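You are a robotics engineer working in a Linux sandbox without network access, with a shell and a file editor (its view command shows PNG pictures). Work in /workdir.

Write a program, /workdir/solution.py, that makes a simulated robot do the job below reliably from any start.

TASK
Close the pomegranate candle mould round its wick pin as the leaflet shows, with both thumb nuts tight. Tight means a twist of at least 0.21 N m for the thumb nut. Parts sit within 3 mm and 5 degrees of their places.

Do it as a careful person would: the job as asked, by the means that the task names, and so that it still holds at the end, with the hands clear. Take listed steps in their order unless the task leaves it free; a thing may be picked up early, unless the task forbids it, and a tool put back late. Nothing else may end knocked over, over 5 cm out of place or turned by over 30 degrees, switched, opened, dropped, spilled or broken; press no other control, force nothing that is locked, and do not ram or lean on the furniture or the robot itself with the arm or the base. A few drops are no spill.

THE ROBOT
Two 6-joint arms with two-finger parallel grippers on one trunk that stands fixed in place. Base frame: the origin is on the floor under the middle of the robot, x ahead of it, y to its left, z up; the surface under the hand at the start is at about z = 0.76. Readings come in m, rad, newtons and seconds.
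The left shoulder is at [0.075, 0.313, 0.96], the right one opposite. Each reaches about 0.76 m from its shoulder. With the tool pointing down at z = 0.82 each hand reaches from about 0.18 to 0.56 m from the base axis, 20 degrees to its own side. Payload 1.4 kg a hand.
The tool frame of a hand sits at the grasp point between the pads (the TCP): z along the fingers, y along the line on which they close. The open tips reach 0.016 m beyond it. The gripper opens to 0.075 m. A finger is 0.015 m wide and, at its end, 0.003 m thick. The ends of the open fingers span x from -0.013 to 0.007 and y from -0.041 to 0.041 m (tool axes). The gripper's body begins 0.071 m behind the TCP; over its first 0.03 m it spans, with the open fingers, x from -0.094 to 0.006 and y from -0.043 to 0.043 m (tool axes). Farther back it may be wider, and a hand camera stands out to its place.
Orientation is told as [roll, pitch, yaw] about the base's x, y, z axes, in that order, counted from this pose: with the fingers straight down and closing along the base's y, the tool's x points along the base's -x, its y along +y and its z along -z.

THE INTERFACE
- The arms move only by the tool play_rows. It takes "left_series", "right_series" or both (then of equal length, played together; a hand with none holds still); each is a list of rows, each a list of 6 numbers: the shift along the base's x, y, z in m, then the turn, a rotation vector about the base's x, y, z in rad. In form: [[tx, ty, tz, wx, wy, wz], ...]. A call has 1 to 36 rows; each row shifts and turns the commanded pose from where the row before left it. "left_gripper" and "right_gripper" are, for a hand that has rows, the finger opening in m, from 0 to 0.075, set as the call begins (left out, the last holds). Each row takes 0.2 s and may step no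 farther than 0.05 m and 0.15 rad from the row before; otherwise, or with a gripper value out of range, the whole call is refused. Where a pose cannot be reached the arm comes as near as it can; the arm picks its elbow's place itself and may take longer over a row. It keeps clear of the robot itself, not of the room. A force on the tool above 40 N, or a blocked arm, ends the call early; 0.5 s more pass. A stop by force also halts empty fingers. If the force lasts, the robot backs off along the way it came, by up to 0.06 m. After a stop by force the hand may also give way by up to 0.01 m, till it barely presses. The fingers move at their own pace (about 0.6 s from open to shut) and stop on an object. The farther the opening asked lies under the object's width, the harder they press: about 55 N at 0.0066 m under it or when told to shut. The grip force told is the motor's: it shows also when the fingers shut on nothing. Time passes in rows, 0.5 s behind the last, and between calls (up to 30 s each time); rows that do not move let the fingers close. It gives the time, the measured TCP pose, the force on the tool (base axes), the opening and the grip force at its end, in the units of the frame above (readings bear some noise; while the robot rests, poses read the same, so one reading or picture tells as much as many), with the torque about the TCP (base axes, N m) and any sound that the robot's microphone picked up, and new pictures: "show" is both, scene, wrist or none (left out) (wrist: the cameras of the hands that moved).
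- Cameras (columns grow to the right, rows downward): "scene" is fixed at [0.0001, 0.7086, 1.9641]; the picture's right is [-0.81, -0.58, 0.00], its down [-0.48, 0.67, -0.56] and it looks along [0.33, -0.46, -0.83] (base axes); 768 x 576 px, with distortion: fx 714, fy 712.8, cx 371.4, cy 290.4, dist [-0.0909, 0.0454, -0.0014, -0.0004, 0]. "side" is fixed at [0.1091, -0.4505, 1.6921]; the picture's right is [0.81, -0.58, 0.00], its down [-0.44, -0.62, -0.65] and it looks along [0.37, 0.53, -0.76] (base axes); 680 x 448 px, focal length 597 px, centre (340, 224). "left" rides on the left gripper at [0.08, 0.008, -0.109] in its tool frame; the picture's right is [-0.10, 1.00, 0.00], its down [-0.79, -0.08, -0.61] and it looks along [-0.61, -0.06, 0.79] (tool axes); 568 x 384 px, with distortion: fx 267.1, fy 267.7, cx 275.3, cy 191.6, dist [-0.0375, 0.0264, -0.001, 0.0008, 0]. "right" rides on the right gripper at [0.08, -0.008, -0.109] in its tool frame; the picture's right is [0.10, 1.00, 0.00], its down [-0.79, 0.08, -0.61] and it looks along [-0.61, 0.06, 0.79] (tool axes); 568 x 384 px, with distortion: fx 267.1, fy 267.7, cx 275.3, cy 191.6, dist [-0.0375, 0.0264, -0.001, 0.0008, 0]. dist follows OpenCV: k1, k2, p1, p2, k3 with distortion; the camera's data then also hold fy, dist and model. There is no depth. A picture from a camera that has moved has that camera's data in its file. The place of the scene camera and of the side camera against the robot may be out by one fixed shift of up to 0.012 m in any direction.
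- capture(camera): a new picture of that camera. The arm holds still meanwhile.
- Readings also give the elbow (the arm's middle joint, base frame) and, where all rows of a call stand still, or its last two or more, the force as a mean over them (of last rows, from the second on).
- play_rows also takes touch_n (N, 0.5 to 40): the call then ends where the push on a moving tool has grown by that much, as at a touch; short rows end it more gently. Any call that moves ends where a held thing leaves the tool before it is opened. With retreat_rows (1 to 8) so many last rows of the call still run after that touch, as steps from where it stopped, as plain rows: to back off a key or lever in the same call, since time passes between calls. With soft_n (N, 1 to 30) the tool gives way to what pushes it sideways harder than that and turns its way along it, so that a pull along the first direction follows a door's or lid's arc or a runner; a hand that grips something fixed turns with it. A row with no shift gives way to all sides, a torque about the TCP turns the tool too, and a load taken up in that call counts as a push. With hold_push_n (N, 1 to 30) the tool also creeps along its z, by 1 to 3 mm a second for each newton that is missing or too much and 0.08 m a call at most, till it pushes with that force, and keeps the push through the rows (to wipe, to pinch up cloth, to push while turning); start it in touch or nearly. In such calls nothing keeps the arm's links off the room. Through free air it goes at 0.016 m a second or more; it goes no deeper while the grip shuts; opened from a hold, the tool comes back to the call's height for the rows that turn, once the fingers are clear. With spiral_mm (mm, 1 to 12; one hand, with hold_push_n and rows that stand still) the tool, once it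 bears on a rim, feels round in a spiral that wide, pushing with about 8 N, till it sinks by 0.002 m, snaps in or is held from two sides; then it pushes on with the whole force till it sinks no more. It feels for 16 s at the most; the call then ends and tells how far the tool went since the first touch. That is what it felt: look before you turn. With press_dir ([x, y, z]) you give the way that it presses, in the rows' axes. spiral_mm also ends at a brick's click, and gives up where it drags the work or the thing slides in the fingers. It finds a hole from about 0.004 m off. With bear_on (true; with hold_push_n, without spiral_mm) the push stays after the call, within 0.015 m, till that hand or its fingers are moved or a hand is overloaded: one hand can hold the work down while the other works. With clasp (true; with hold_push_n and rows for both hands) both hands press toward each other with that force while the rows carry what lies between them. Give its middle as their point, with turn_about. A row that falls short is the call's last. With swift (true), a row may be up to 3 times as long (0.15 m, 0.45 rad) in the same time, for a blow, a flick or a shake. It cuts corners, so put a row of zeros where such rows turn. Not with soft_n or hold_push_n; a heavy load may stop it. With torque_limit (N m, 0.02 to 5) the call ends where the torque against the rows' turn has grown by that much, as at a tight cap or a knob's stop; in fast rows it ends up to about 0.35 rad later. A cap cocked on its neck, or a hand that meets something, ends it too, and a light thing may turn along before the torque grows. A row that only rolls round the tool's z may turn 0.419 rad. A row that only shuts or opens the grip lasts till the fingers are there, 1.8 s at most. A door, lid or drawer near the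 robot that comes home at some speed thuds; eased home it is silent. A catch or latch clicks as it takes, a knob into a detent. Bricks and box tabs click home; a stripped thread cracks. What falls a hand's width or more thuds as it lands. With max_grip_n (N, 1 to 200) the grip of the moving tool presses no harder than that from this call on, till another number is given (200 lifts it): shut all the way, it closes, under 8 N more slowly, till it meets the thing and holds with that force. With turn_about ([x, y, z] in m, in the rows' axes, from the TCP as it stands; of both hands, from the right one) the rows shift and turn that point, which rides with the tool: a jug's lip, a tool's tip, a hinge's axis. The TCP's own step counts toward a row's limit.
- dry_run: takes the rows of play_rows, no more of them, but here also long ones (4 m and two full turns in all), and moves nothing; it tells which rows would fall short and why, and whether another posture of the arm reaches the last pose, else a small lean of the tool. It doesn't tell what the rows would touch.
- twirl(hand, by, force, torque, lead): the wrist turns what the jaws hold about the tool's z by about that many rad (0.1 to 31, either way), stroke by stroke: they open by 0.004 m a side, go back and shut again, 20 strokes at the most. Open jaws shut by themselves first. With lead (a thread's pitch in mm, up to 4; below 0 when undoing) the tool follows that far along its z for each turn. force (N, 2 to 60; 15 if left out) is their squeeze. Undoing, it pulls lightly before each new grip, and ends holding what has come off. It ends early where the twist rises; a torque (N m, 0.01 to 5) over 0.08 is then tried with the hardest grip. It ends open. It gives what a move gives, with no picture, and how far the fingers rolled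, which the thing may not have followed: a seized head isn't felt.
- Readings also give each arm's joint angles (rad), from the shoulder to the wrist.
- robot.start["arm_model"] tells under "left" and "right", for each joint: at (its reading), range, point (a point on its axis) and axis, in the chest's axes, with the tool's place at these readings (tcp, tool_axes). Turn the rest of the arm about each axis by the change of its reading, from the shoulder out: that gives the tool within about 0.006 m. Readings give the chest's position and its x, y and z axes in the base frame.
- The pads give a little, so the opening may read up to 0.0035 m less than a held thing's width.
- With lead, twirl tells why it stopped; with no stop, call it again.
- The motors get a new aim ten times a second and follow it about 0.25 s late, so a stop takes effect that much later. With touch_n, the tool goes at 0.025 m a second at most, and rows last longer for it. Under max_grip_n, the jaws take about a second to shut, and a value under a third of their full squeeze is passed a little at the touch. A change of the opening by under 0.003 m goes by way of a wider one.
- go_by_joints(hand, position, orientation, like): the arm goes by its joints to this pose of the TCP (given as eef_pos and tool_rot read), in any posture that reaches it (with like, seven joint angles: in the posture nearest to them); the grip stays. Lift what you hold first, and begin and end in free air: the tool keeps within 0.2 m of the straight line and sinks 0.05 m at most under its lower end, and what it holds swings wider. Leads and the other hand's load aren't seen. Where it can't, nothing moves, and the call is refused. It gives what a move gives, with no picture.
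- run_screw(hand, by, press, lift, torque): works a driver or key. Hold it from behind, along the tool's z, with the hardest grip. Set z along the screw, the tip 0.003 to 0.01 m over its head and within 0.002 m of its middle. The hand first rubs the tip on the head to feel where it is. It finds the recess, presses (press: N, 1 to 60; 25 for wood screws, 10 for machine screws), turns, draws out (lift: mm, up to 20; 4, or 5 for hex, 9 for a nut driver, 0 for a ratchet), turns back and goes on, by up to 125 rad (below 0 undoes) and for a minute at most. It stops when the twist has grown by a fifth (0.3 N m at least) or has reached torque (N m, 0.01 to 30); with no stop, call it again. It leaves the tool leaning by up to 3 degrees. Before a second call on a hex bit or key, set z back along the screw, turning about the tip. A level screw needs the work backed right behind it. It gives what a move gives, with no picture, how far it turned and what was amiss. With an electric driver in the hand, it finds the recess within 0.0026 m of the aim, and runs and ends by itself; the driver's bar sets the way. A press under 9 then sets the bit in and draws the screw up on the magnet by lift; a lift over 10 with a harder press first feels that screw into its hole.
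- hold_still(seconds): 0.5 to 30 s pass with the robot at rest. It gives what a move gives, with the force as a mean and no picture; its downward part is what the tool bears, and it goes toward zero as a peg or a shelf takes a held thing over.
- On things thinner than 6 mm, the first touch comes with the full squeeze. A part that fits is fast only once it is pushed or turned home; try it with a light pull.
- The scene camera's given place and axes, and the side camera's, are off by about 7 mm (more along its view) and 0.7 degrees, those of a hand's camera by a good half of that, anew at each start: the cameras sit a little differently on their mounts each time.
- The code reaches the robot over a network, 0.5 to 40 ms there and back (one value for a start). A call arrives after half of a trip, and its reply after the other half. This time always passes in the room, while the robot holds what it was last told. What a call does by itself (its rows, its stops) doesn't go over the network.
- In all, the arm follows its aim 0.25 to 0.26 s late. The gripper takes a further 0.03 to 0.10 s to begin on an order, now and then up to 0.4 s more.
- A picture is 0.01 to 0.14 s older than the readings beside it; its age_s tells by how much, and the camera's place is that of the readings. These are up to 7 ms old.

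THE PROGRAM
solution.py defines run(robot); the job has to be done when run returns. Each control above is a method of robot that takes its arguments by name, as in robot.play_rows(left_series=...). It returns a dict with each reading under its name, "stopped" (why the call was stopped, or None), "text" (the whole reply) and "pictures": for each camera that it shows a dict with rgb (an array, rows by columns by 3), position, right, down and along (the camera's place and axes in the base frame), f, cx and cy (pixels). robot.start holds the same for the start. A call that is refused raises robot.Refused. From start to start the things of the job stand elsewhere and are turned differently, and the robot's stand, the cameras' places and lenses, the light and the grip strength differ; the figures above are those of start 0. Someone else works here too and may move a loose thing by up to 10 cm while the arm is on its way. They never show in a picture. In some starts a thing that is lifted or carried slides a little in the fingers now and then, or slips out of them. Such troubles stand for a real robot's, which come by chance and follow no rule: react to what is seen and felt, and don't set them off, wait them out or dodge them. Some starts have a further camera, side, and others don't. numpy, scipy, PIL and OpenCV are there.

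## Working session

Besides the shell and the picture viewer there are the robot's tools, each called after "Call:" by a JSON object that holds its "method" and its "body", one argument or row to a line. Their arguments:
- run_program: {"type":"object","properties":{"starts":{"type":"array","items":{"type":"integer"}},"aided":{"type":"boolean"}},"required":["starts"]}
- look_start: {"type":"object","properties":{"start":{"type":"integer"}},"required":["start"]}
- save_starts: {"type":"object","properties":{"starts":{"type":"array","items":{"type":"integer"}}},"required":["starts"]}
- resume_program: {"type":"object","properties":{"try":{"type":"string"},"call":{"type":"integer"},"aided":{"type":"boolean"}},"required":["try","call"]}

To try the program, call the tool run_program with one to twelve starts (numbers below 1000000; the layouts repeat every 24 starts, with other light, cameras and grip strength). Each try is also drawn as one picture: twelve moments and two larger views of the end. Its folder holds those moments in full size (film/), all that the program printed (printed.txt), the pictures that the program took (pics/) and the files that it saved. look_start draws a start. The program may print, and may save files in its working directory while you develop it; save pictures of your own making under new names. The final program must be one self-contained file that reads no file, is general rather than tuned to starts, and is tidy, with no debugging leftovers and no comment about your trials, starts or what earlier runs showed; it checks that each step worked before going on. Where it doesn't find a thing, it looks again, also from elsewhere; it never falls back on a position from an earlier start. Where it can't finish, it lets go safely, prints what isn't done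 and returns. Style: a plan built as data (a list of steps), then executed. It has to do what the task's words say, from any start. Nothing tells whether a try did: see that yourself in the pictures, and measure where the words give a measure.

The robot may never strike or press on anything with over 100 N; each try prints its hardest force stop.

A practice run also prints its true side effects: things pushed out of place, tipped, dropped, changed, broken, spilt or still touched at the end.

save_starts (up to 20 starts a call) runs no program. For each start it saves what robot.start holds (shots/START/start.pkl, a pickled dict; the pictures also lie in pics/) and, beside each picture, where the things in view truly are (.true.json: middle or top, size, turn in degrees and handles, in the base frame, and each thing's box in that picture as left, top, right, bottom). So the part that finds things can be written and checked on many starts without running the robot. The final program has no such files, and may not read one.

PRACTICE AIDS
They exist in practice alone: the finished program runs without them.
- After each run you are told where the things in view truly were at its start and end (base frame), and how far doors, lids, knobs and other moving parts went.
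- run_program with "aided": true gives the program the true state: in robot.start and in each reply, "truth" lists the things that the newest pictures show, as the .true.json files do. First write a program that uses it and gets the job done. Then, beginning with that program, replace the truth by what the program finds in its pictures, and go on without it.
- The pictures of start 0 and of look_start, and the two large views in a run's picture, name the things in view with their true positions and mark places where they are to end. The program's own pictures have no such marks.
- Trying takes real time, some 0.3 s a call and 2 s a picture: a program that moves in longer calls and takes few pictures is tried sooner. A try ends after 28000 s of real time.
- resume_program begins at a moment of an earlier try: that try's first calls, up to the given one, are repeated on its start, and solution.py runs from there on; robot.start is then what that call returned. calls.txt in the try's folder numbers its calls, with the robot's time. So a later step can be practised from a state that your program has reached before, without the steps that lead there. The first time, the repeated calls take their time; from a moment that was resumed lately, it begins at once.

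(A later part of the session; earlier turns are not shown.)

```bash
cd /workdir; ls; wc -l src/*; cat src/00_head* src/10_* src/40_*
```

```text
a1.py
build.sh
c6.pkl
c6.py
c7.py
c8.py
c9.py
cal.py
cal2.py
cal3.py
cal4.py
cal5.py
col.py
d1.py
d2.py
d3.py
data.py
dev.py
devfoot.py
e1.py
e2.py
ed.py
ed1.py
ed2.py
ed3.py
ed4.py
ed5.py
ex1.py
ex_base.py
f1.py
f2.py
fing.py
fing2.py
fits.pkl
g1.py
g2.py
geo.py
h1.py
h2.py
h3.py
kin.py
lib.py
mk.sh
mo.py
mont.py
n1.py
n2.py
off.py
p1.py
p2.py
p3.py
p4.py
p5.py
p6.py
p7.py
p8.pkl
p8.py
p8r.pkl
p9.py
pics
q1.py
q2.py
runs
shots
solution.py
src
src_old
src_v1
src_v2
src_v4
src_v5
src_v6
src_v7
start0
t1.py
t2.py
t3.py
t4.py
tab.py
v
x1.py
x2.py
x3.py
x4.py
x5.py
x6.py
x7.py
xb.py
xdrop.py
xdropn.py
   22 src/00_head.py
   89 src/10_geometry.py
  188 src/20_shapes.py
  227 src/30_vision.py
  237 src/40_arm.py
   89 src/50_belief.py
  332 src/60_scene.py
  257 src/70_handling.py
  236 src/80_job.py
 1677 total
"""Close the pomegranate candle mould round its wick pin and tighten both thumb nuts.

The hands' cameras find each part by laying a model of its edges on their pictures. The same
pictures correct what the soft joints report. Every grasp is chosen so that the part can be set
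down as it has to be, if need be by way of a rest on the table.
"""
from collections import Counter, namedtuple
from dataclasses import dataclass, replace
from itertools import product

import cv2
import numpy as np
from numpy.linalg import inv, norm
from scipy.linalg import block_diag
from scipy.spatial.transform import Rotation

MM, DEG = 1e-3, np.pi / 180
TABLE = 0.76


class Setback(Exception):
    """A step did not work out."""


# ---------------------------------------------------------------- geometry
# A pose is a 4 x 4 matrix; a step is a shift and a rotation vector.

def rot(vector):
    return cv2.Rodrigues(np.asarray(vector, float))[0]


def rotvec(matrix):
    return Rotation.from_matrix(matrix.reshape(-1, 3, 3)).as_rotvec().reshape(matrix.shape[:-1])


def pose(matrix, point=(0, 0, 0)):
    result = np.eye(4)
    result[:3, :3], result[:3, 3] = matrix, point
    return result


def shift(x=0.0, y=0.0, z=0.0):
    return pose(np.eye(3), (x, y, z))


def turn(x=0.0, y=0.0, z=0.0):
    return pose(rot((x, y, z)))


def spins(count):
    return np.array([turn(z=2 * np.pi * i / count) for i in range(count)])


def apply(T, points):
    return np.asarray(points, float) @ T[:3, :3].T + T[:3, 3]


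def nudged(T, step):
    """T after a step in its own axes."""
    return T @ pose(rot(step[3:]), step[:3])


def step_between(A, B):
    """The step from A to B in the axes of A."""
    D = inv(A) @ B
    return np.r_[D[:3, 3], rotvec(D[:3, :3])]


def gap_between(A, B):
    """The step from A to B in the base's axes, as a row takes it."""
    return np.concatenate([B[..., :3, 3] - A[..., :3, 3], rotvec(B[..., :3, :3] @ A[..., :3, :3].swapaxes(-1, -2))], -1)


def cross_matrix(vector):
    return np.cross(np.eye(3), vector)


def adjoint(T):
    """Turns a step of the pose T into the step of the frame that T is given in."""
    R = T[:3, :3]
    return np.block([[R, cross_matrix(T[:3, 3]) @ R], [0 * R, R]])


def unit(vector):
    return np.asarray(vector, float) / (norm(vector, axis=-1, keepdims=True) + 1e-12)


def heading(vector):
    return np.arctan2(vector[..., 1], vector[..., 0])


def tilt(T):
    return np.arccos(np.clip(T[2, 2], -1, 1))


def upright(T):
    return shift(*T[:3, 3]) @ turn(z=heading(T[:3, 0]))


def hand_pose(point, yaw, pitch):
    """Fingers down at the point and leaning ahead by the pitch; the camera is behind them, seen along the yaw."""
    return shift(*point) @ turn(z=yaw) @ turn(y=np.pi - pitch)


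def spread(millimetres, degrees):
    """How well a pose is known along and about its three axes."""
    return np.r_[np.ones(3) * millimetres * MM, np.ones(3) * degrees * DEG]


def stiffness(millimetres, degrees):
    return np.diag(spread(millimetres, degrees) ** -2.0)


# ---------------------------------------------------------------- the arms

JOINTS = [0, 1, 3, 4, 5, 6]
OPEN = 0.075
CLEAR = TABLE + 0.115  # nothing among the parts stands as high as this
STILL = np.zeros(6)
MARGINS = np.array([0.05, 0.05, 0.52] + [0.05] * 9)  # room that the joints should keep each way; a stretched elbow is unsteady
CRAMPED = 20.0  # the cost of a pose that leaves less
MOST_BEND = 2.35  # of the elbow; beyond it the hand meets the arm's own base
EASE_OUT = (0.45, 0.3, 0.17, 0.08)  # a move that ends slowly ends without overshoot
SAG = np.array([0, 2, 0.5, 7.5, 4, 0]) * DEG  # how far each joint gives, per metre of the hand's lever
WEIGHT_AT = (-0.03, 0, -0.11)
SIGHT = np.array([-0.4, 0, 0.917])  # from the camera to the middle of what the hand leaves free, in the tool's axes
# What the readings don't tell: joint offsets, a shift of the arm, the hand's mount, and a rest that changes with the posture.
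WANDER = spread(0.7, 0.25)
ARM_SPREAD = np.r_[np.array([1.5, 1.5, 1.5, 3, 2]) * DEG, np.array([6, 6, 15]) * MM, spread(3, (0.5, 0.5, 2)), WANDER]


class Arm:
    """One arm: its kinematics, corrected by what its camera has shown, and its moves.

    The kinematics take any number of poses or of joint readings at once.
    """

    def __init__(self, robot, side):
        self.robot, self.side = robot, side
        model = robot.start["arm_model"][side]
        chest = pose(np.array(robot.start["chest axes"]).T, robot.start["chest position"])
        points = apply(chest, np.array(model["point"])[JOINTS])
        axes = unit(np.array(model["axis"])[JOINTS] @ chest[:3, :3].T)
        self.lines = np.stack([np.c_[axes, np.zeros(6)], np.c_[points, np.ones(6)]], -1)
        self.twists = [np.vstack([np.c_[cross_matrix(axis), np.cross(point, axis)], np.zeros(4)])
                       for axis, point in zip(axes, points)]
        self.shoulder = points[0]
        self.zero = np.array(model["at"])[JOINTS]
        self.limits = np.array(model["range"])[JOINTS].T + [[0.04, 0.04, 0.1, 0.04, 0.04, 0.04], [-0.04] * 6]
        self.limits[1, 2] = MOST_BEND
        self.home = chest @ pose(Rotation.from_matrix(np.array(model["tool_axes"]).T).as_matrix(), model["tcp"])
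        self.errors = np.zeros(len(ARM_SPREAD))
        self.load = self.in_hand = self.as_grasped = self.load_match = None
        self.steady, self.doubtful, self.uses, self.droop = True, False, 0, 0.0
        self.read(robot.start)
        self.aim = self.seen_from = self.joints
        self.lens = inv(self.chain(self.joints)[0]) @ View(robot.start["pictures"][side]).camera

    def nudge(self, step):
        self.errors = self.errors + step

    def chain(self, joints):
        """The tool's pose as the robot reckons it, and how each joint moves it."""
        T, lines = np.broadcast_to(np.eye(4), joints.shape[:-1] + (4, 4)), []
        for angle, axis, twist in zip(np.moveaxis(joints - self.zero, -1, 0)[..., None, None], self.lines, self.twists):
            lines.append(T[..., :3, :] @ axis)
            T = T @ (np.eye(4) + np.sin(angle) * twist + (1 - np.cos(angle)) * (twist @ twist))
        T = T @ self.home
        axes, points = np.moveaxis(np.stack(lines, -3), -1, 0)
        return T, np.concatenate([np.cross(axes, T[..., None, :3, 3] - points), axes], -1)

    def fingers(self, joints=None, errors=None):
        """Where the fingers truly are at these readings."""
        joints = self.joints if joints is None else joints
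        errors = self.errors if errors is None else errors
        T, J = self.chain(joints)
        weight = T[..., :3, :3] @ WEIGHT_AT
        lever = J[..., 2] + J[..., 3] * weight[..., 1:2] - J[..., 4] * weight[..., :1]
        T = self.chain(joints + np.r_[errors[:5], 0] - SAG * lever)[0]
        return shift(*errors[5:8]) @ nudged(T, errors[8:14] + errors[14:])

    def bearing(self, point):
        return heading(np.asarray(point)[..., :2] - self.shoulder[:2])

    def converge(self, place, target, joints):
        for _ in range(14):
            gap = gap_between(place(joints), target)
            if np.abs(gap).max() < 2e-5:
                break
            J = self.chain(joints)[1]
            step = np.linalg.solve(J @ J.swapaxes(-1, -2) + 1e-5 * np.eye(6), J @ gap[..., None])[..., 0]
            joints = joints + step / np.maximum(2 * np.abs(step).max(-1, keepdims=True), 1)
            joints[..., 2] = np.maximum(joints[..., 2], 0.12)
        return joints, np.abs(gap).max(-1) < 1e-3

    def solve(self, target, near=None):
        """The readings at which the fingers truly have this pose, and each joint's room to its limits (below 0: out of reach)."""
        if near is None:
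            near = np.zeros(target.shape[:-2] + (6,)) + (self.zero[0], 0.7, 1.1, 1.2, np.pi / 2, 0)
            near[..., 0] += self.lines[0, 2, 0] * (self.bearing(target[..., :3, 3]) - self.bearing(self.home[:3, 3]))
            near[..., 5] = heading((inv(self.chain(near)[0]) @ target)[..., 0]) * np.sign(self.lines[5, :, 0] @ self.home[:, 2])
        joints, found = self.converge(self.fingers, target, near)
        return joints, np.where(found[..., None], np.concatenate([joints - self.limits[0], self.limits[1] - joints], -1), -1)

    def strain(self, target):
        """How awkward the pose is for the arm; infinite where it is out of reach."""
        room = self.solve(target)[1]
        cost = 0.7 * np.exp((MARGINS - np.maximum(room, 0)) / 0.12).sum(-1) + CRAMPED * (room < MARGINS).any(-1)
        return np.where(room.min(-1) > 0, cost, np.inf)

    def reach(self, target, near=None):
        joints, room = self.solve(target, near)
        if room.min() < -0.03:
            raise Setback(f"the {self.side} hand can't reach there")
        return joints

    def lacks(self, T):
        """How much higher than at this pose the hand and its load must be to pass over the parts."""
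        points, sizes = hand_body(self.opening)
        lowest = (apply(T, points)[:, 2] - sizes).min()
        if self.load:
            lowest = min(lowest, apply(T @ self.in_hand, self.load.shape.hull)[:, 2].min() - self.droop)
        return max(CLEAR - lowest, 0)

    def raised(self, T):
        return shift(z=self.lacks(T)) @ T

    def outlook(self, point, distance, swing=0.0, pitch=0.1):
        """A pose that turns the camera on the point, from as near to the swing and the pitch as the arm can."""
        options, costs = [], []
        for share, more, farther in product((1, 0.6, 0.2), np.arange(-0.6, 0.8, 0.1), (0, 0.1)):
            T = hand_pose((0, 0, 0), self.bearing(point) + swing * share, pitch + more)
            options.append(self.raised(shift(*(point - apply(T, CAMERA_AT + (distance + farther) * SIGHT))) @ T))
            costs.append(max(3 * more, -12 * more) - 3 * share + 100 * farther)
        return options[np.argmin(self.strain(np.array(options)) + costs)]

    def lifted(self, joints):
        """The readings that hold the hand over the parts: straight above as far as the joints allow, then by the shoulder."""
        joints = np.clip(self.solve(self.raised(self.fingers(joints)), joints)[0], *self.limits)
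        while self.lacks(self.fingers(joints)) > 2 * MM and joints[1] > self.limits[0, 1]:
            joints[1] -= 0.005
        return joints

    def read(self, reply):
        side, self.reply = self.side, reply
        turned = Rotation.from_euler("xyz", reply[side + "_tool_rot"]).as_matrix()
        self.reading = pose(turned, reply[side + "_eef_pos"]) @ turn(y=np.pi)
        self.joints = self.converge(lambda q: self.chain(q)[0], self.reading, np.array(reply[side + "_joint angles"])[JOINTS])[0]
        self.opening = reply[side + "_grip_width"]

    def play(self, rows, opening=None, **options):
        """Plays the rows, and tells whether they all ran."""
        if opening is not None:
            options[self.side + "_gripper"] = float(np.clip(opening, 0, OPEN))
        for first in range(0, len(rows), 36):
            options[self.side + "_series"] = np.array(rows[first:first + 36], float).tolist()
            try:
                self.read(self.robot.play_rows(**options))
            except self.robot.Refused as why:
                self.aim = self.joints
                raise Setback(f"a move was refused ({why})") from why
            stopped = self.reply["stopped"]
            if stopped:
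                self.aim = self.joints
                self.read(self.robot.hold_still(seconds=0.5))
            if self.load and not self.holds(self.load.shape):
                thing, self.load = self.load, None
                thing.lose(self.fingers()[:3, 3])
                raise Setback(f"the {thing.name} slipped out of the fingers")
            if stopped:
                return False
        return True

    def holds(self, shape):
        return max(shape.width - 5 * MM, shape.width / 4) < self.opening < shape.width + max(3 * MM, shape.width / 6)

    def grip(self, opening):
        self.steady = False
        self.play([STILL] * 2, opening)

    def settle(self):
        """Waits till the arm has stopped swinging."""
        for _ in range(4):
            if not self.steady:
                before = self.reading
                self.play([STILL])
                self.steady = (abs(gap_between(before, self.reading)) < spread(0.6, 0.25)).all()

    def felt(self, what):
        """The upright part of the force or the torque on the resting hand."""
        self.play([STILL] * 3)
        return self.reply[f"{self.side}_{what}"][2]

    def follow(self, path, pace=0.02, swing=0.1, trim=False, **options):
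        """Through a list of joint readings, at no more than the pace (m) and the swing (rad) a row.

        With trim, which is for free air, the rows also make up for what the soft joints lag behind their aim.
        """
        if trim:
            self.settle()
        rows, before, self.steady = [], self.reading if trim else self.chain(self.aim)[0], False
        for joints in path:
            after = self.chain(joints)[0]
            gap = gap_between(before, after)
            count = int(max(norm(gap[:3]) / pace, norm(gap[3:]) / swing, abs(joints[2] - self.aim[2]) / (5 * pace))) + 1
            rows, before, self.aim = rows + [gap / count] * count, after, joints
        return self.play(rows[:-1] + [share * rows[-1] for share in EASE_OUT], **options)

    def line(self, *targets, **options):
        """Straight from pose to pose."""
        path = [self.aim]
        for target in targets:
            path.append(self.reach(target, path[-1]))
        return self.follow(path[1:], **options)

    def lower(self, target, **options):
        """Down to the pose; tells whether the hand got there without coming to rest on something."""
        return self.line(target, **options) and self.fingers()[2, 3] < target[2, 3] + 6 * MM

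    def rise(self, **options):
        self.follow([self.lifted(self.aim)], **options)

    def travel(self, target, **options):
        """Up, over the parts by the joints, and down to the pose."""
        goal = self.reach(target)
        first, last = self.lifted(self.aim), self.lifted(goal)
        way = np.linspace(first, last, int(np.abs(last - first).max() / 0.12) + 2)
        path = [self.lifted(joints) for joints in way] + [goal] if np.abs(goal - self.aim).max() > 0.02 else [goal]
        if not self.follow(path, 0.035, 0.14, **options):
            raise Setback(f"the {self.side} hand was stopped on its way")

    def look(self):
        """A picture from this hand, with the hand itself marked as hiding what is behind it."""
        self.settle()
        view = View(self.robot.capture(camera=self.side)["pictures"][self.side])
        view.camera = self.fingers() @ self.lens
        view.hidden = view.outline([apply(inv(self.lens), hull) for hull in both_fingers(FINGER, self.opening) + [PALM]], 3)
        return view

    def find_fingers(self):
        """Measures where the camera sits against the fingers, and tells whether it could."""
        view, shape, prior = self.look(), finger_shape(self.opening), stiffness(5, 0.05)
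        view.hidden[:] = False
        fits = [view.fit(shape, inv(self.lens) @ shift(*offset), prior, 12) for offset in product((-4 * MM, 0, 4 * MM), repeat=3)]
        fit = view.fit(shape, max(fits, key=lambda fit: fit.match).pose, prior, 3)
        if fit.match > SURE_MATCH:
            self.lens = inv(fit.pose)
        return fit.match > SURE_MATCH
```

```bash
cd /workdir; cat src/50_* src/60_*
```

```text
# ---------------------------------------------------------------- what is known

FIT_NOISE = np.diag(spread(0.2, 0.15) ** 2)


class Thing:
    """A part. Its place is its pose on the base that it stands on, or in the room; None while it isn't found."""

    def __init__(self, shape):
        self.shape, self.name = shape, shape.name
        self.base = self.place = self.last_at = None

    @property
    def pose(self):
        if self.base is None:
            return self.place
        return None if self.base.pose is None else self.base.pose @ self.place

    def nudge(self, step):
        if self.place is not None:
            self.place = nudged(self.place, step)

    def lose(self, point):
        self.base, self.place, self.last_at = None, None, point


class Belief:
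    """A Kalman filter over the arms' hidden errors and the things' places."""

    def __init__(self):
        self.slots, self.cov = {}, np.zeros((0, 0))

    def reset(self, owner, doubt):
        if owner not in self.slots:
            self.slots[owner] = len(self.cov) + np.arange(len(doubt))
            self.cov = np.pad(self.cov, (0, len(doubt)))
        slot = self.slots[owner]
        self.cov[slot], self.cov[:, slot] = 0, 0
        self.loosen(owner, doubt)

    def loosen(self, owner, doubt):
        self.cov[self.slots[owner], self.slots[owner]] += np.square(doubt)

    def put(self, thing, place, doubt, base=None):
        thing.base, thing.place = base, place
        self.reset(thing, doubt)

    def forget_posture(self, arm):
        """The part of an arm's error that goes with its posture fades as it moves on."""
        kept = np.exp(-norm(arm.joints - arm.seen_from))
        slot = self.slots[arm][-6:]
        self.cov[slot] *= kept
        self.cov[:, slot] *= kept
        self.cov[slot, slot] += (1 - kept ** 2) * WANDER ** 2
        arm.errors[-6:] *= kept
        arm.seen_from = arm.joints

    def expect(self, arm, thing):
        """The thing's pose in the hand's camera, how that changes with the state, and its covariance."""
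        def in_camera(errors):
            return inv(arm.fingers(None, errors) @ arm.lens) @ thing.pose
        T, H = in_camera(arm.errors), np.zeros((6, len(self.cov)))
        for column, step in zip(self.slots[arm], 1e-5 * np.eye(len(arm.errors))):
            H[:, column] = step_between(T, in_camera(arm.errors + step)) / 1e-5
        H[:, self.slots[thing]] = np.eye(6)
        if thing.base:
            H[:, self.slots[thing.base]] = adjoint(inv(thing.place))
        return T, H, H @ self.cov @ H.T

    def surprise(self, arm, thing, fit):
        """How many standard deviations the fit lies from what was expected."""
        T, _, cov = self.expect(arm, thing)
        miss = step_between(fit.pose, T)
        return np.sqrt(abs(miss @ np.linalg.solve(np.eye(6) + fit.info @ (cov + FIT_NOISE), fit.info) @ miss))

    def correct(self, arm, thing, fit):
        info = np.linalg.solve(np.eye(6) + fit.info @ FIT_NOISE, fit.info)
        total = np.zeros(len(self.cov))
        for _ in range(3):
            T, H, cov = self.expect(arm, thing)
            gain = self.cov @ H.T @ np.linalg.solve(np.eye(6) + info @ cov, info)
            step = gain @ (H @ total - step_between(fit.pose, T)) - total
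            total += step
            for owner, slot in self.slots.items():
                owner.nudge(step[slot])
        self.cov -= gain @ H @ self.cov
        self.cov = (self.cov + self.cov.T) / 2


# ---------------------------------------------------------------- finding the parts

WORK_AREA = np.array([(0.15, -0.6), (0.74, 0.6)])
MIDDLE_SPOTS = [(0.45, 0.0), (0.45, 0.14), (0.45, -0.14), (0.58, 0.0), (0.33, 0.0)]
SURVEY_SPOTS = [(0.53, 0.27), (0.56, -0.27), (0.63, -0.08), (0.63, -0.42), (0.63, 0.15), (0.63, 0.4), (0.4, -0.35), (0.4, 0.35),
                (0.45, -0.1), (0.45, 0.1), (0.3, -0.1), (0.3, 0.15)]
PLATE_VIEWS = [(0.22, 0, 0.15), (0.2, -0.9, 0.1), (0.2, 0.9, 0.1), (0.22, 0.4, 0.45), (0.18, -0.4, 0)]  # distance, swing, pitch
CLOSE_VIEWS = [(0, 0.1, 0.72, 0.12), (0.7, 0.5, 0.62, 0.12), (-0.7, 0.5, 0.5, 0)]  # swing, pitch, match and lead needed
PUSHED = spread((4, 4, 0), (0, 0, 3))
IN_HOLDER, PIN_DEPTH, PIN_PLAY = shift(z=4 * MM), 10 * MM, spread(0.4, (3, 3, 1))
PIN_LEANS = np.mgrid[-26:27, -26:27].reshape(2, -1).T * 0.25 * DEG
PATCH_AREAS = {"pink": 0.122 * 0.058, "yellow": 0.028 ** 2}


def in_work_area(point):
    return (WORK_AREA[0] < point[:2]).all() and (point[:2] < WORK_AREA[1]).all()


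class Scene:
    """The arms and the parts, and the looking that keeps track of them."""

    def __init__(self, robot):
        self.arms = self.left, self.right = Arm(robot, "left"), Arm(robot, "right")
        self.things = [Thing(shape) for shape in (PLATE, LOWER, UPPER, HOLDER, PIN, NUT, NUT)]
        self.plate, self.lower, self.upper, self.holder, self.pin, *self.nuts = self.things
        self.belief, self.searches = Belief(), Counter()
        for arm in self.arms:
            self.belief.reset(arm, ARM_SPREAD)

    def park(self, *arms):
        for arm in arms or self.arms:
            out_of_the_way = hand_pose((0.28, 0.42 * np.sign(arm.shoulder[1]), 1.0), 0, 0)
            if norm(arm.fingers()[:3, 3] - out_of_the_way[:3, 3]) > 0.05:
                arm.travel(out_of_the_way)

    def make_room_for(self, arm):
        self.park(*(other for other in self.arms if other is not arm))

    def arm_for(self, point):
        """The free arm on that side, or near the middle the one that is there already."""
        def rank(arm):
            return bool(arm.load), norm(arm.shoulder - point) + 0.4 * norm(arm.fingers()[:3, 3] - point)
        return min(self.arms, key=rank)

    def aim_camera(self, arm, point, distance, swing=0.0, pitch=0.1):
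        self.make_room_for(arm)
        arm.travel(arm.outlook(point, distance, swing, pitch))

    def look(self, arm):
        view = arm.look()
        self.belief.forget_posture(arm)
        if arm.load:
            self.measure_load(arm, view)
        return view

    def measure_load(self, arm, view):
        """Sees how the load sits in the fingers, which let it slide along their pads but hardly across them."""
        lever = adjoint(arm.as_grasped)
        prior = lever.T @ stiffness((2, 0.5, 2), (0.7, 2, 0.7)) @ lever
        def fit_from(start):
            return view.fit(arm.load.shape, inv(arm.lens) @ start, prior, 8)
        def merit(fit):
            return (fit.match - 0.35) * fit.seen
        fit = fit_from(arm.as_grasped)
        if fit.match < max(arm.load_match - 0.15, GOOD_MATCH):
            slides = product((0, -4, 4), (0, 4, 8, 12), (0, -5, 5))
            starts = [shift(x * MM, 0, z * MM) @ turn(y=y * DEG) @ arm.in_hand for x, z, y in slides]
            other = fit_from(arm.lens @ max(map(fit_from, starts), key=merit).pose)
            if other.match > max(fit.match + 0.1, 0.55) and merit(other) > merit(fit):
                fit, arm.as_grasped = other, arm.lens @ other.pose
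        if fit.match > GOOD_MATCH:
            arm.in_hand, arm.load_match = arm.lens @ fit.pose, fit.match
        arm.doubtful = arm.doubtful or arm.load.shape is NUT and fit.match < GOOD_MATCH
        arm.load.place = arm.fingers() @ arm.in_hand

    def screened(self, thing):
        """The thing's shape, with the other things as what may hide it."""
        screens = []
        for other in self.things:
            if other.base is thing or other is not thing and other.pose is not None and thing.pose is not None:
                T = other.place if other.base is thing else inv(thing.pose) @ other.pose
                screens += [(T, ends) for ends in other.shape.boxes if norm(T[:3, 3]) < 0.2]
        return replace(thing.shape, screens=screens)

    def track(self, arm, view, thing):
        """Corrects the belief by this view of the thing, if it shows about where it is expected."""
        if thing.pose is None:
            return False
        shape = self.screened(thing)
        T, _, cov = self.belief.expect(arm, thing)
        prior = inv(4 * cov + np.diag(spread(1, 0.7) ** 2))
        fits = [view.fit(shape, start, prior, 6) for start in (T, view.slide(shape, T)[1])]
        fits = [view.fit(shape, fit.pose, prior / 4, 2) for fit in fits if fit.match]
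        for fit in sorted(fits, key=lambda fit: -fit.match * fit.seen ** 0.2):
            if thing.base is None and fit.match > SURE_MATCH and fit.seen > 0.25 and self.belief.surprise(arm, thing, fit) > 6:
                self.belief.loosen(thing, PUSHED)
            if fit.match > GOOD_MATCH and fit.seen > 0.1 and self.belief.surprise(arm, thing, fit) < 7:
                self.belief.correct(arm, thing, fit)
                return True
        return False

    def observe(self, arm, *things):
        """Takes a picture, and gives those of the things that it shows in their places."""
        view = self.look(arm)
        return [thing for thing in things if self.track(arm, view, thing)]

    def confirm(self, thing, needed=2):
        """Whether so many views from different sides show the thing in its place; if not, it counts as lost."""
        point = thing.shape.middle(thing.pose)
        bases = self.mould() if thing.base else []
        arm, views = self.arm_for(point), 0
        for swing in (0.6, -0.6, 0, 1.1, -1.1):
            self.aim_camera(arm, point, 0.17, swing)
            views += thing in self.observe(arm, *(base for base in bases if base is not thing), thing)
            if views == needed:
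                return True
        thing.lose(point)
        return False

    def pin_stands(self, base, place):
        """Whether views from four sides show the pin standing at this place on the base; they also tell how it leans."""
        point = apply(base.pose @ place, (0, 0, 0.06))
        arm, scores = self.arm_for(point), []
        for swing in (1.1, 0.4, -0.4, -1.1):
            self.aim_camera(arm, point, 0.17, swing)
            view = self.look(arm)
            if any([self.track(arm, view, part) for part in (self.mould() if base is self.plate else [base])]):
                scores.append(view.standing_pin(self.belief.expect(arm, base)[0] @ place, PIN_LEANS))
        if len(scores) < 3:
            base.lose(point)
            raise Setback(f"the {base.name} isn't where it was")
        score = np.mean(scores, 0)
        x, y = PIN_LEANS[score.argmax()]
        self.belief.put(self.pin, place @ turn(x=-y, y=x), PIN_PLAY, base)
        if score.max() < PIN_SHOWS:
            self.pin.lose(point)
        return self.pin.place is not None

    def mould(self):
        """What shows of the mould: the plate, and the topmost half on it."""
        return [self.plate] + [half for half in (self.lower, self.upper) if half.base is self.plate][-1:]

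    def adopt(self, arm, view, thing, fit):
        """Takes the fit for the thing's new place."""
        T = view.camera @ fit.pose
        if thing is self.plate:
            self.belief.put(thing, shift(z=TABLE - T[2, 3]) @ upright(T), spread((30, 30, 0.5), (0.05, 0.05, 10)))
        elif tilt(T) < 15 * DEG:
            self.belief.put(thing, upright(T), spread(20, (3, 3, 1 if thing.shape is NUT else 10)))
        else:
            self.belief.put(thing, T, spread(20, (10, 10, 1)))
        self.belief.correct(arm, thing, fit)

    def spot_plate(self, arm, view):
        """Looks for the plate all over the view: any red spot may be one of its wax drops."""
        places = [view.on_level(pixel, TABLE + PLATE_TOP * MM) for pixel in view.drops[view.free(view.drops)]]
        guesses = [shift(*place) @ spin @ shift(*-drop) for place in places if in_work_area(place) and view.distance(place) < 0.42
                   for drop in PLATE.drops[[0, -1]] for spin in spins(60)]
        fit = view.search(self.screened(self.plate), guesses, 12)
        if fit.match < SURE_MATCH or fit.seen < 0.5:
            return False
        if self.plate.pose is not None and self.belief.surprise(arm, self.plate, fit) < 10:
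            self.belief.correct(arm, self.plate, fit)
        else:
            self.adopt(arm, view, self.plate, fit)
        return True

    def find_plate(self, arm):
        for swing in (0, 0.6, -0.6):
            for spot in MIDDLE_SPOTS:
                self.aim_camera(arm, np.r_[spot, TABLE], 0.26, swing)
                if self.spot_plate(arm, self.look(arm)):
                    return
        raise Setback("the clamp plate is nowhere to be seen")

    def measure_hand(self, arm):
        """Finds the fingers in the hand's camera, if need be before another background."""
        for spot in SURVEY_SPOTS:
            if arm.find_fingers():
                return
            self.aim_camera(arm, np.r_[spot[0] - 0.1, abs(spot[1]) * np.sign(arm.shoulder[1]), TABLE], 0.3)
        raise Setback(f"the {arm.side} camera doesn't show the fingers clearly")

    def calibrate(self, arm):
        """Learns the arm's errors from views of the plate, which lies level on the table."""
        self.find_plate(arm)
        views = 0
        for distance, swing, pitch in PLATE_VIEWS:
            self.aim_camera(arm, apply(self.plate.pose, (0, 0, 0.03)), distance, swing * np.sign(arm.shoulder[1]), pitch)
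            view = self.look(arm)
            views += self.spot_plate(arm, view) if not views else self.track(arm, view, self.plate) or self.spot_plate(arm, view)
        if views < 4:
            raise Setback(f"the {arm.side} camera doesn't show the plate clearly")

    def strange_patches(self, view, colour):
        """Patches of the colour in the work area that no known thing accounts for."""
        known = [apply(inv(view.camera) @ thing.pose, thing.shape.hull) for thing in self.things
                 if thing.pose is not None and thing.shape.colour == colour]
        view.known = view.outline([hull for hull in known if hull[:, 2].min() > 0.02], 5)
        return [place for place in view.patches(colour, PATCH_AREAS[colour]) if in_work_area(place)]

    def beside_plate(self, place):
        return norm(place[:2] - self.plate.pose[:2, 3]) < 0.13

    def recognise(self, view, place, colour):
        """For each shape of that colour and each way that it may lie: its best fit to the patch, on the table or on the mould."""
        sight = view.camera[:3, 3] - place
        on_mould = filter(self.beside_plate, (place + sight * rise * MM / sight[2] for rise in (20, 45, 77)))
        spots = [shift(*spot - (0, 0, 13 * MM)) for spot in (place, *on_mould)]
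        fits = {}
        for shape in (shape for shape in (LOWER, UPPER, HOLDER, NUT) if shape.colour == colour):
            every = int(0.25 / shape.hull[:, 0].max())
            for lie in shape.lies:
                fits[shape, lie] = view.search(shape, [spot @ rest for spot in spots for rest in shape.rests(lie, every)])
        return fits

    def inspect(self, point, colour):
        """Close looks at a patch, till it is plain what it is; where that is a missing thing, it is found."""
        arm, votes = self.arm_for(point), Counter()
        for swing, pitch, enough, lead in CLOSE_VIEWS:
            self.aim_camera(arm, point, 0.2 if colour == "pink" else 0.17, swing, pitch)
            view = self.look(arm)
            for part in self.mould() if self.beside_plate(point) else []:
                self.track(arm, view, part)
            place = view.on_level(view.project(apply(inv(view.camera), point)), PATCH_LEVEL)
            near = [other for other in self.strange_patches(view, colour) if norm(other - place) < 0.07]
            if not near:
                return
            fits = self.recognise(view, min(near, key=lambda other: norm(other - place)), colour)
            votes.update({kind: fit.match for kind, fit in fits.items()})
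            (kind, best), (_, second) = votes.most_common(2)
            if fits[kind].match > enough and best - second >= lead:
                for thing in [thing for thing in self.things if thing.shape is kind[0] and thing.place is None][:1]:
                    self.adopt(arm, view, thing, fits[kind])
                return

    def survey(self, thing, distance):
        """Views of the table, beginning where the thing last was; each survey looks from another side."""
        swing = (0, 0.7, -0.7)[self.searches[thing] % 3]
        self.searches[thing] += 1
        last = thing.last_at
        for spot in SURVEY_SPOTS if last is None else [last[:2]] + sorted(SURVEY_SPOTS, key=lambda spot: norm(spot - last[:2])):
            point = np.r_[spot, TABLE]
            arm = self.arm_for(point)
            self.aim_camera(arm, point, distance, swing)
            yield self.look(arm)

    def find_by_colour(self, thing):
        """Looks for the thing, and on the way finds the other missing things that it sees."""
        inspected = []
        for view in self.survey(thing, 0.3):
            for colour in PATCH_AREAS:
                missing = [other for other in self.things if other.shape.colour == colour and other.place is None]
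                places = [place for place in self.strange_patches(view, colour) if view.distance(place) < 0.42] if missing else []
                likeliest = [max(self.recognise(view, place, colour).items(), key=lambda item: item[1].match) for place in places]
                for (shape, _), fit in sorted(likeliest, key=lambda item: -item[1].match):
                    point = shape.middle(view.camera @ fit.pose)
                    fresh = all(norm(point - other) > 0.02 for other in inspected)
                    if fresh and fit.match > GOOD_MATCH and any(other.place is None for other in missing):
                        inspected.append(point)
                        self.inspect(point, colour)
            if thing.place is not None:
                return

    def pin_lies(self, T):
        """Whether close views from three sides show the pin lying at about this pose; they also tell its place."""
        pin, point, views = self.pin, PIN.middle(T), 0
        arm = self.arm_for(point)
        for tried, swing in enumerate((0, 0.8, -0.8, 0.4, -0.4)):
            self.aim_camera(arm, point, 0.21, swing, 0)
            view = self.look(arm)
            rods = [way for rod in view.lying_pins(point) for way in (rod, rod @ END_OVER_END)
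                    if norm(PIN.middle(way) - point) < 0.02 and way[:3, 2] @ T[:3, 2] > np.cos(15 * DEG)]
            if rods:
                if not views:
                    self.belief.put(pin, rods[0], spread(8, (5, 5, 0.1)))
                self.belief.correct(arm, pin, view.fit(PIN, inv(view.camera) @ rods[0], stiffness(3, (2, 2, 0.1)), 3))
                views += 1
            if views == 3 or tried - views == 2:
                break
        if views < 3:
            pin.lose(pin.last_at)
        return views == 3

    def rods(self, view):
        """What may be the pin, lying on the table or on the lower half; the plate's own edges don't count."""
        def over_plate(points, reach):
            return (abs(apply(inv(self.plate.pose), points)[..., :2]) < reach).all()
        place = view.on_level(view.size * (0.5, 0.3), TABLE + 7 * MM)
        rods = [rod for rod in view.lying_pins(place) if not over_plate(apply(rod, PIN.hull), (0.095, 0.065))]
        if self.lower.base is self.plate and self.beside_plate(place):
            top = apply(self.lower.pose, (0, 0, (LOWER_TOP + 1.5) * MM))
            rods += [rod for rod in view.lying_pins(top) if over_plate(PIN.middle(rod), (0.061, 0.032))]
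        return [rod for rod in rods if in_work_area(PIN.middle(rod))]

    def find_pin(self):
        """The pin stands in its holder at first; once lost, it may stand there or in the mould, or lie somewhere."""
        pin, last, tried = self.pin, self.pin.last_at, []
        if last is None:
            self.belief.put(pin, IN_HOLDER, PIN_PLAY, self.holder)
            return
        for base, place in [(self.holder, IN_HOLDER)] + [(self.plate, self.pin_seat())] * (self.lower.base is self.plate):
            if norm((base.pose @ place)[:2, 3] - last[:2]) < 0.12 and self.pin_stands(base, place):
                return
            pin.lose(last)
        for view in self.survey(pin, 0.22):
            for rod in self.rods(view):
                if all(norm(PIN.middle(rod) - other) > 0.02 for other in tried):
                    tried.append(PIN.middle(rod))
                    if self.pin_lies(rod):
                        return

    def pin_seat(self):
        return self.lower.place @ shift(z=CAVITY_FLOOR * MM - PIN_DEPTH)

    def find(self, *things):
        """Looks for those of the things, and of what they stand on, whose place isn't known."""
        for thing in things:
            if thing.base:
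                self.find(thing.base)
            elif thing.place is None and thing is self.plate:
                self.find_plate(self.arm_for(thing.last_at))
            elif thing.place is None and thing is self.pin:
                self.find(self.plate, self.holder)
                self.find_pin()
            elif thing.place is None:
                self.find(self.plate)
                self.find_by_colour(thing)
            if thing.pose is None:
                raise Setback(f"the {thing.name} is nowhere to be seen")
```

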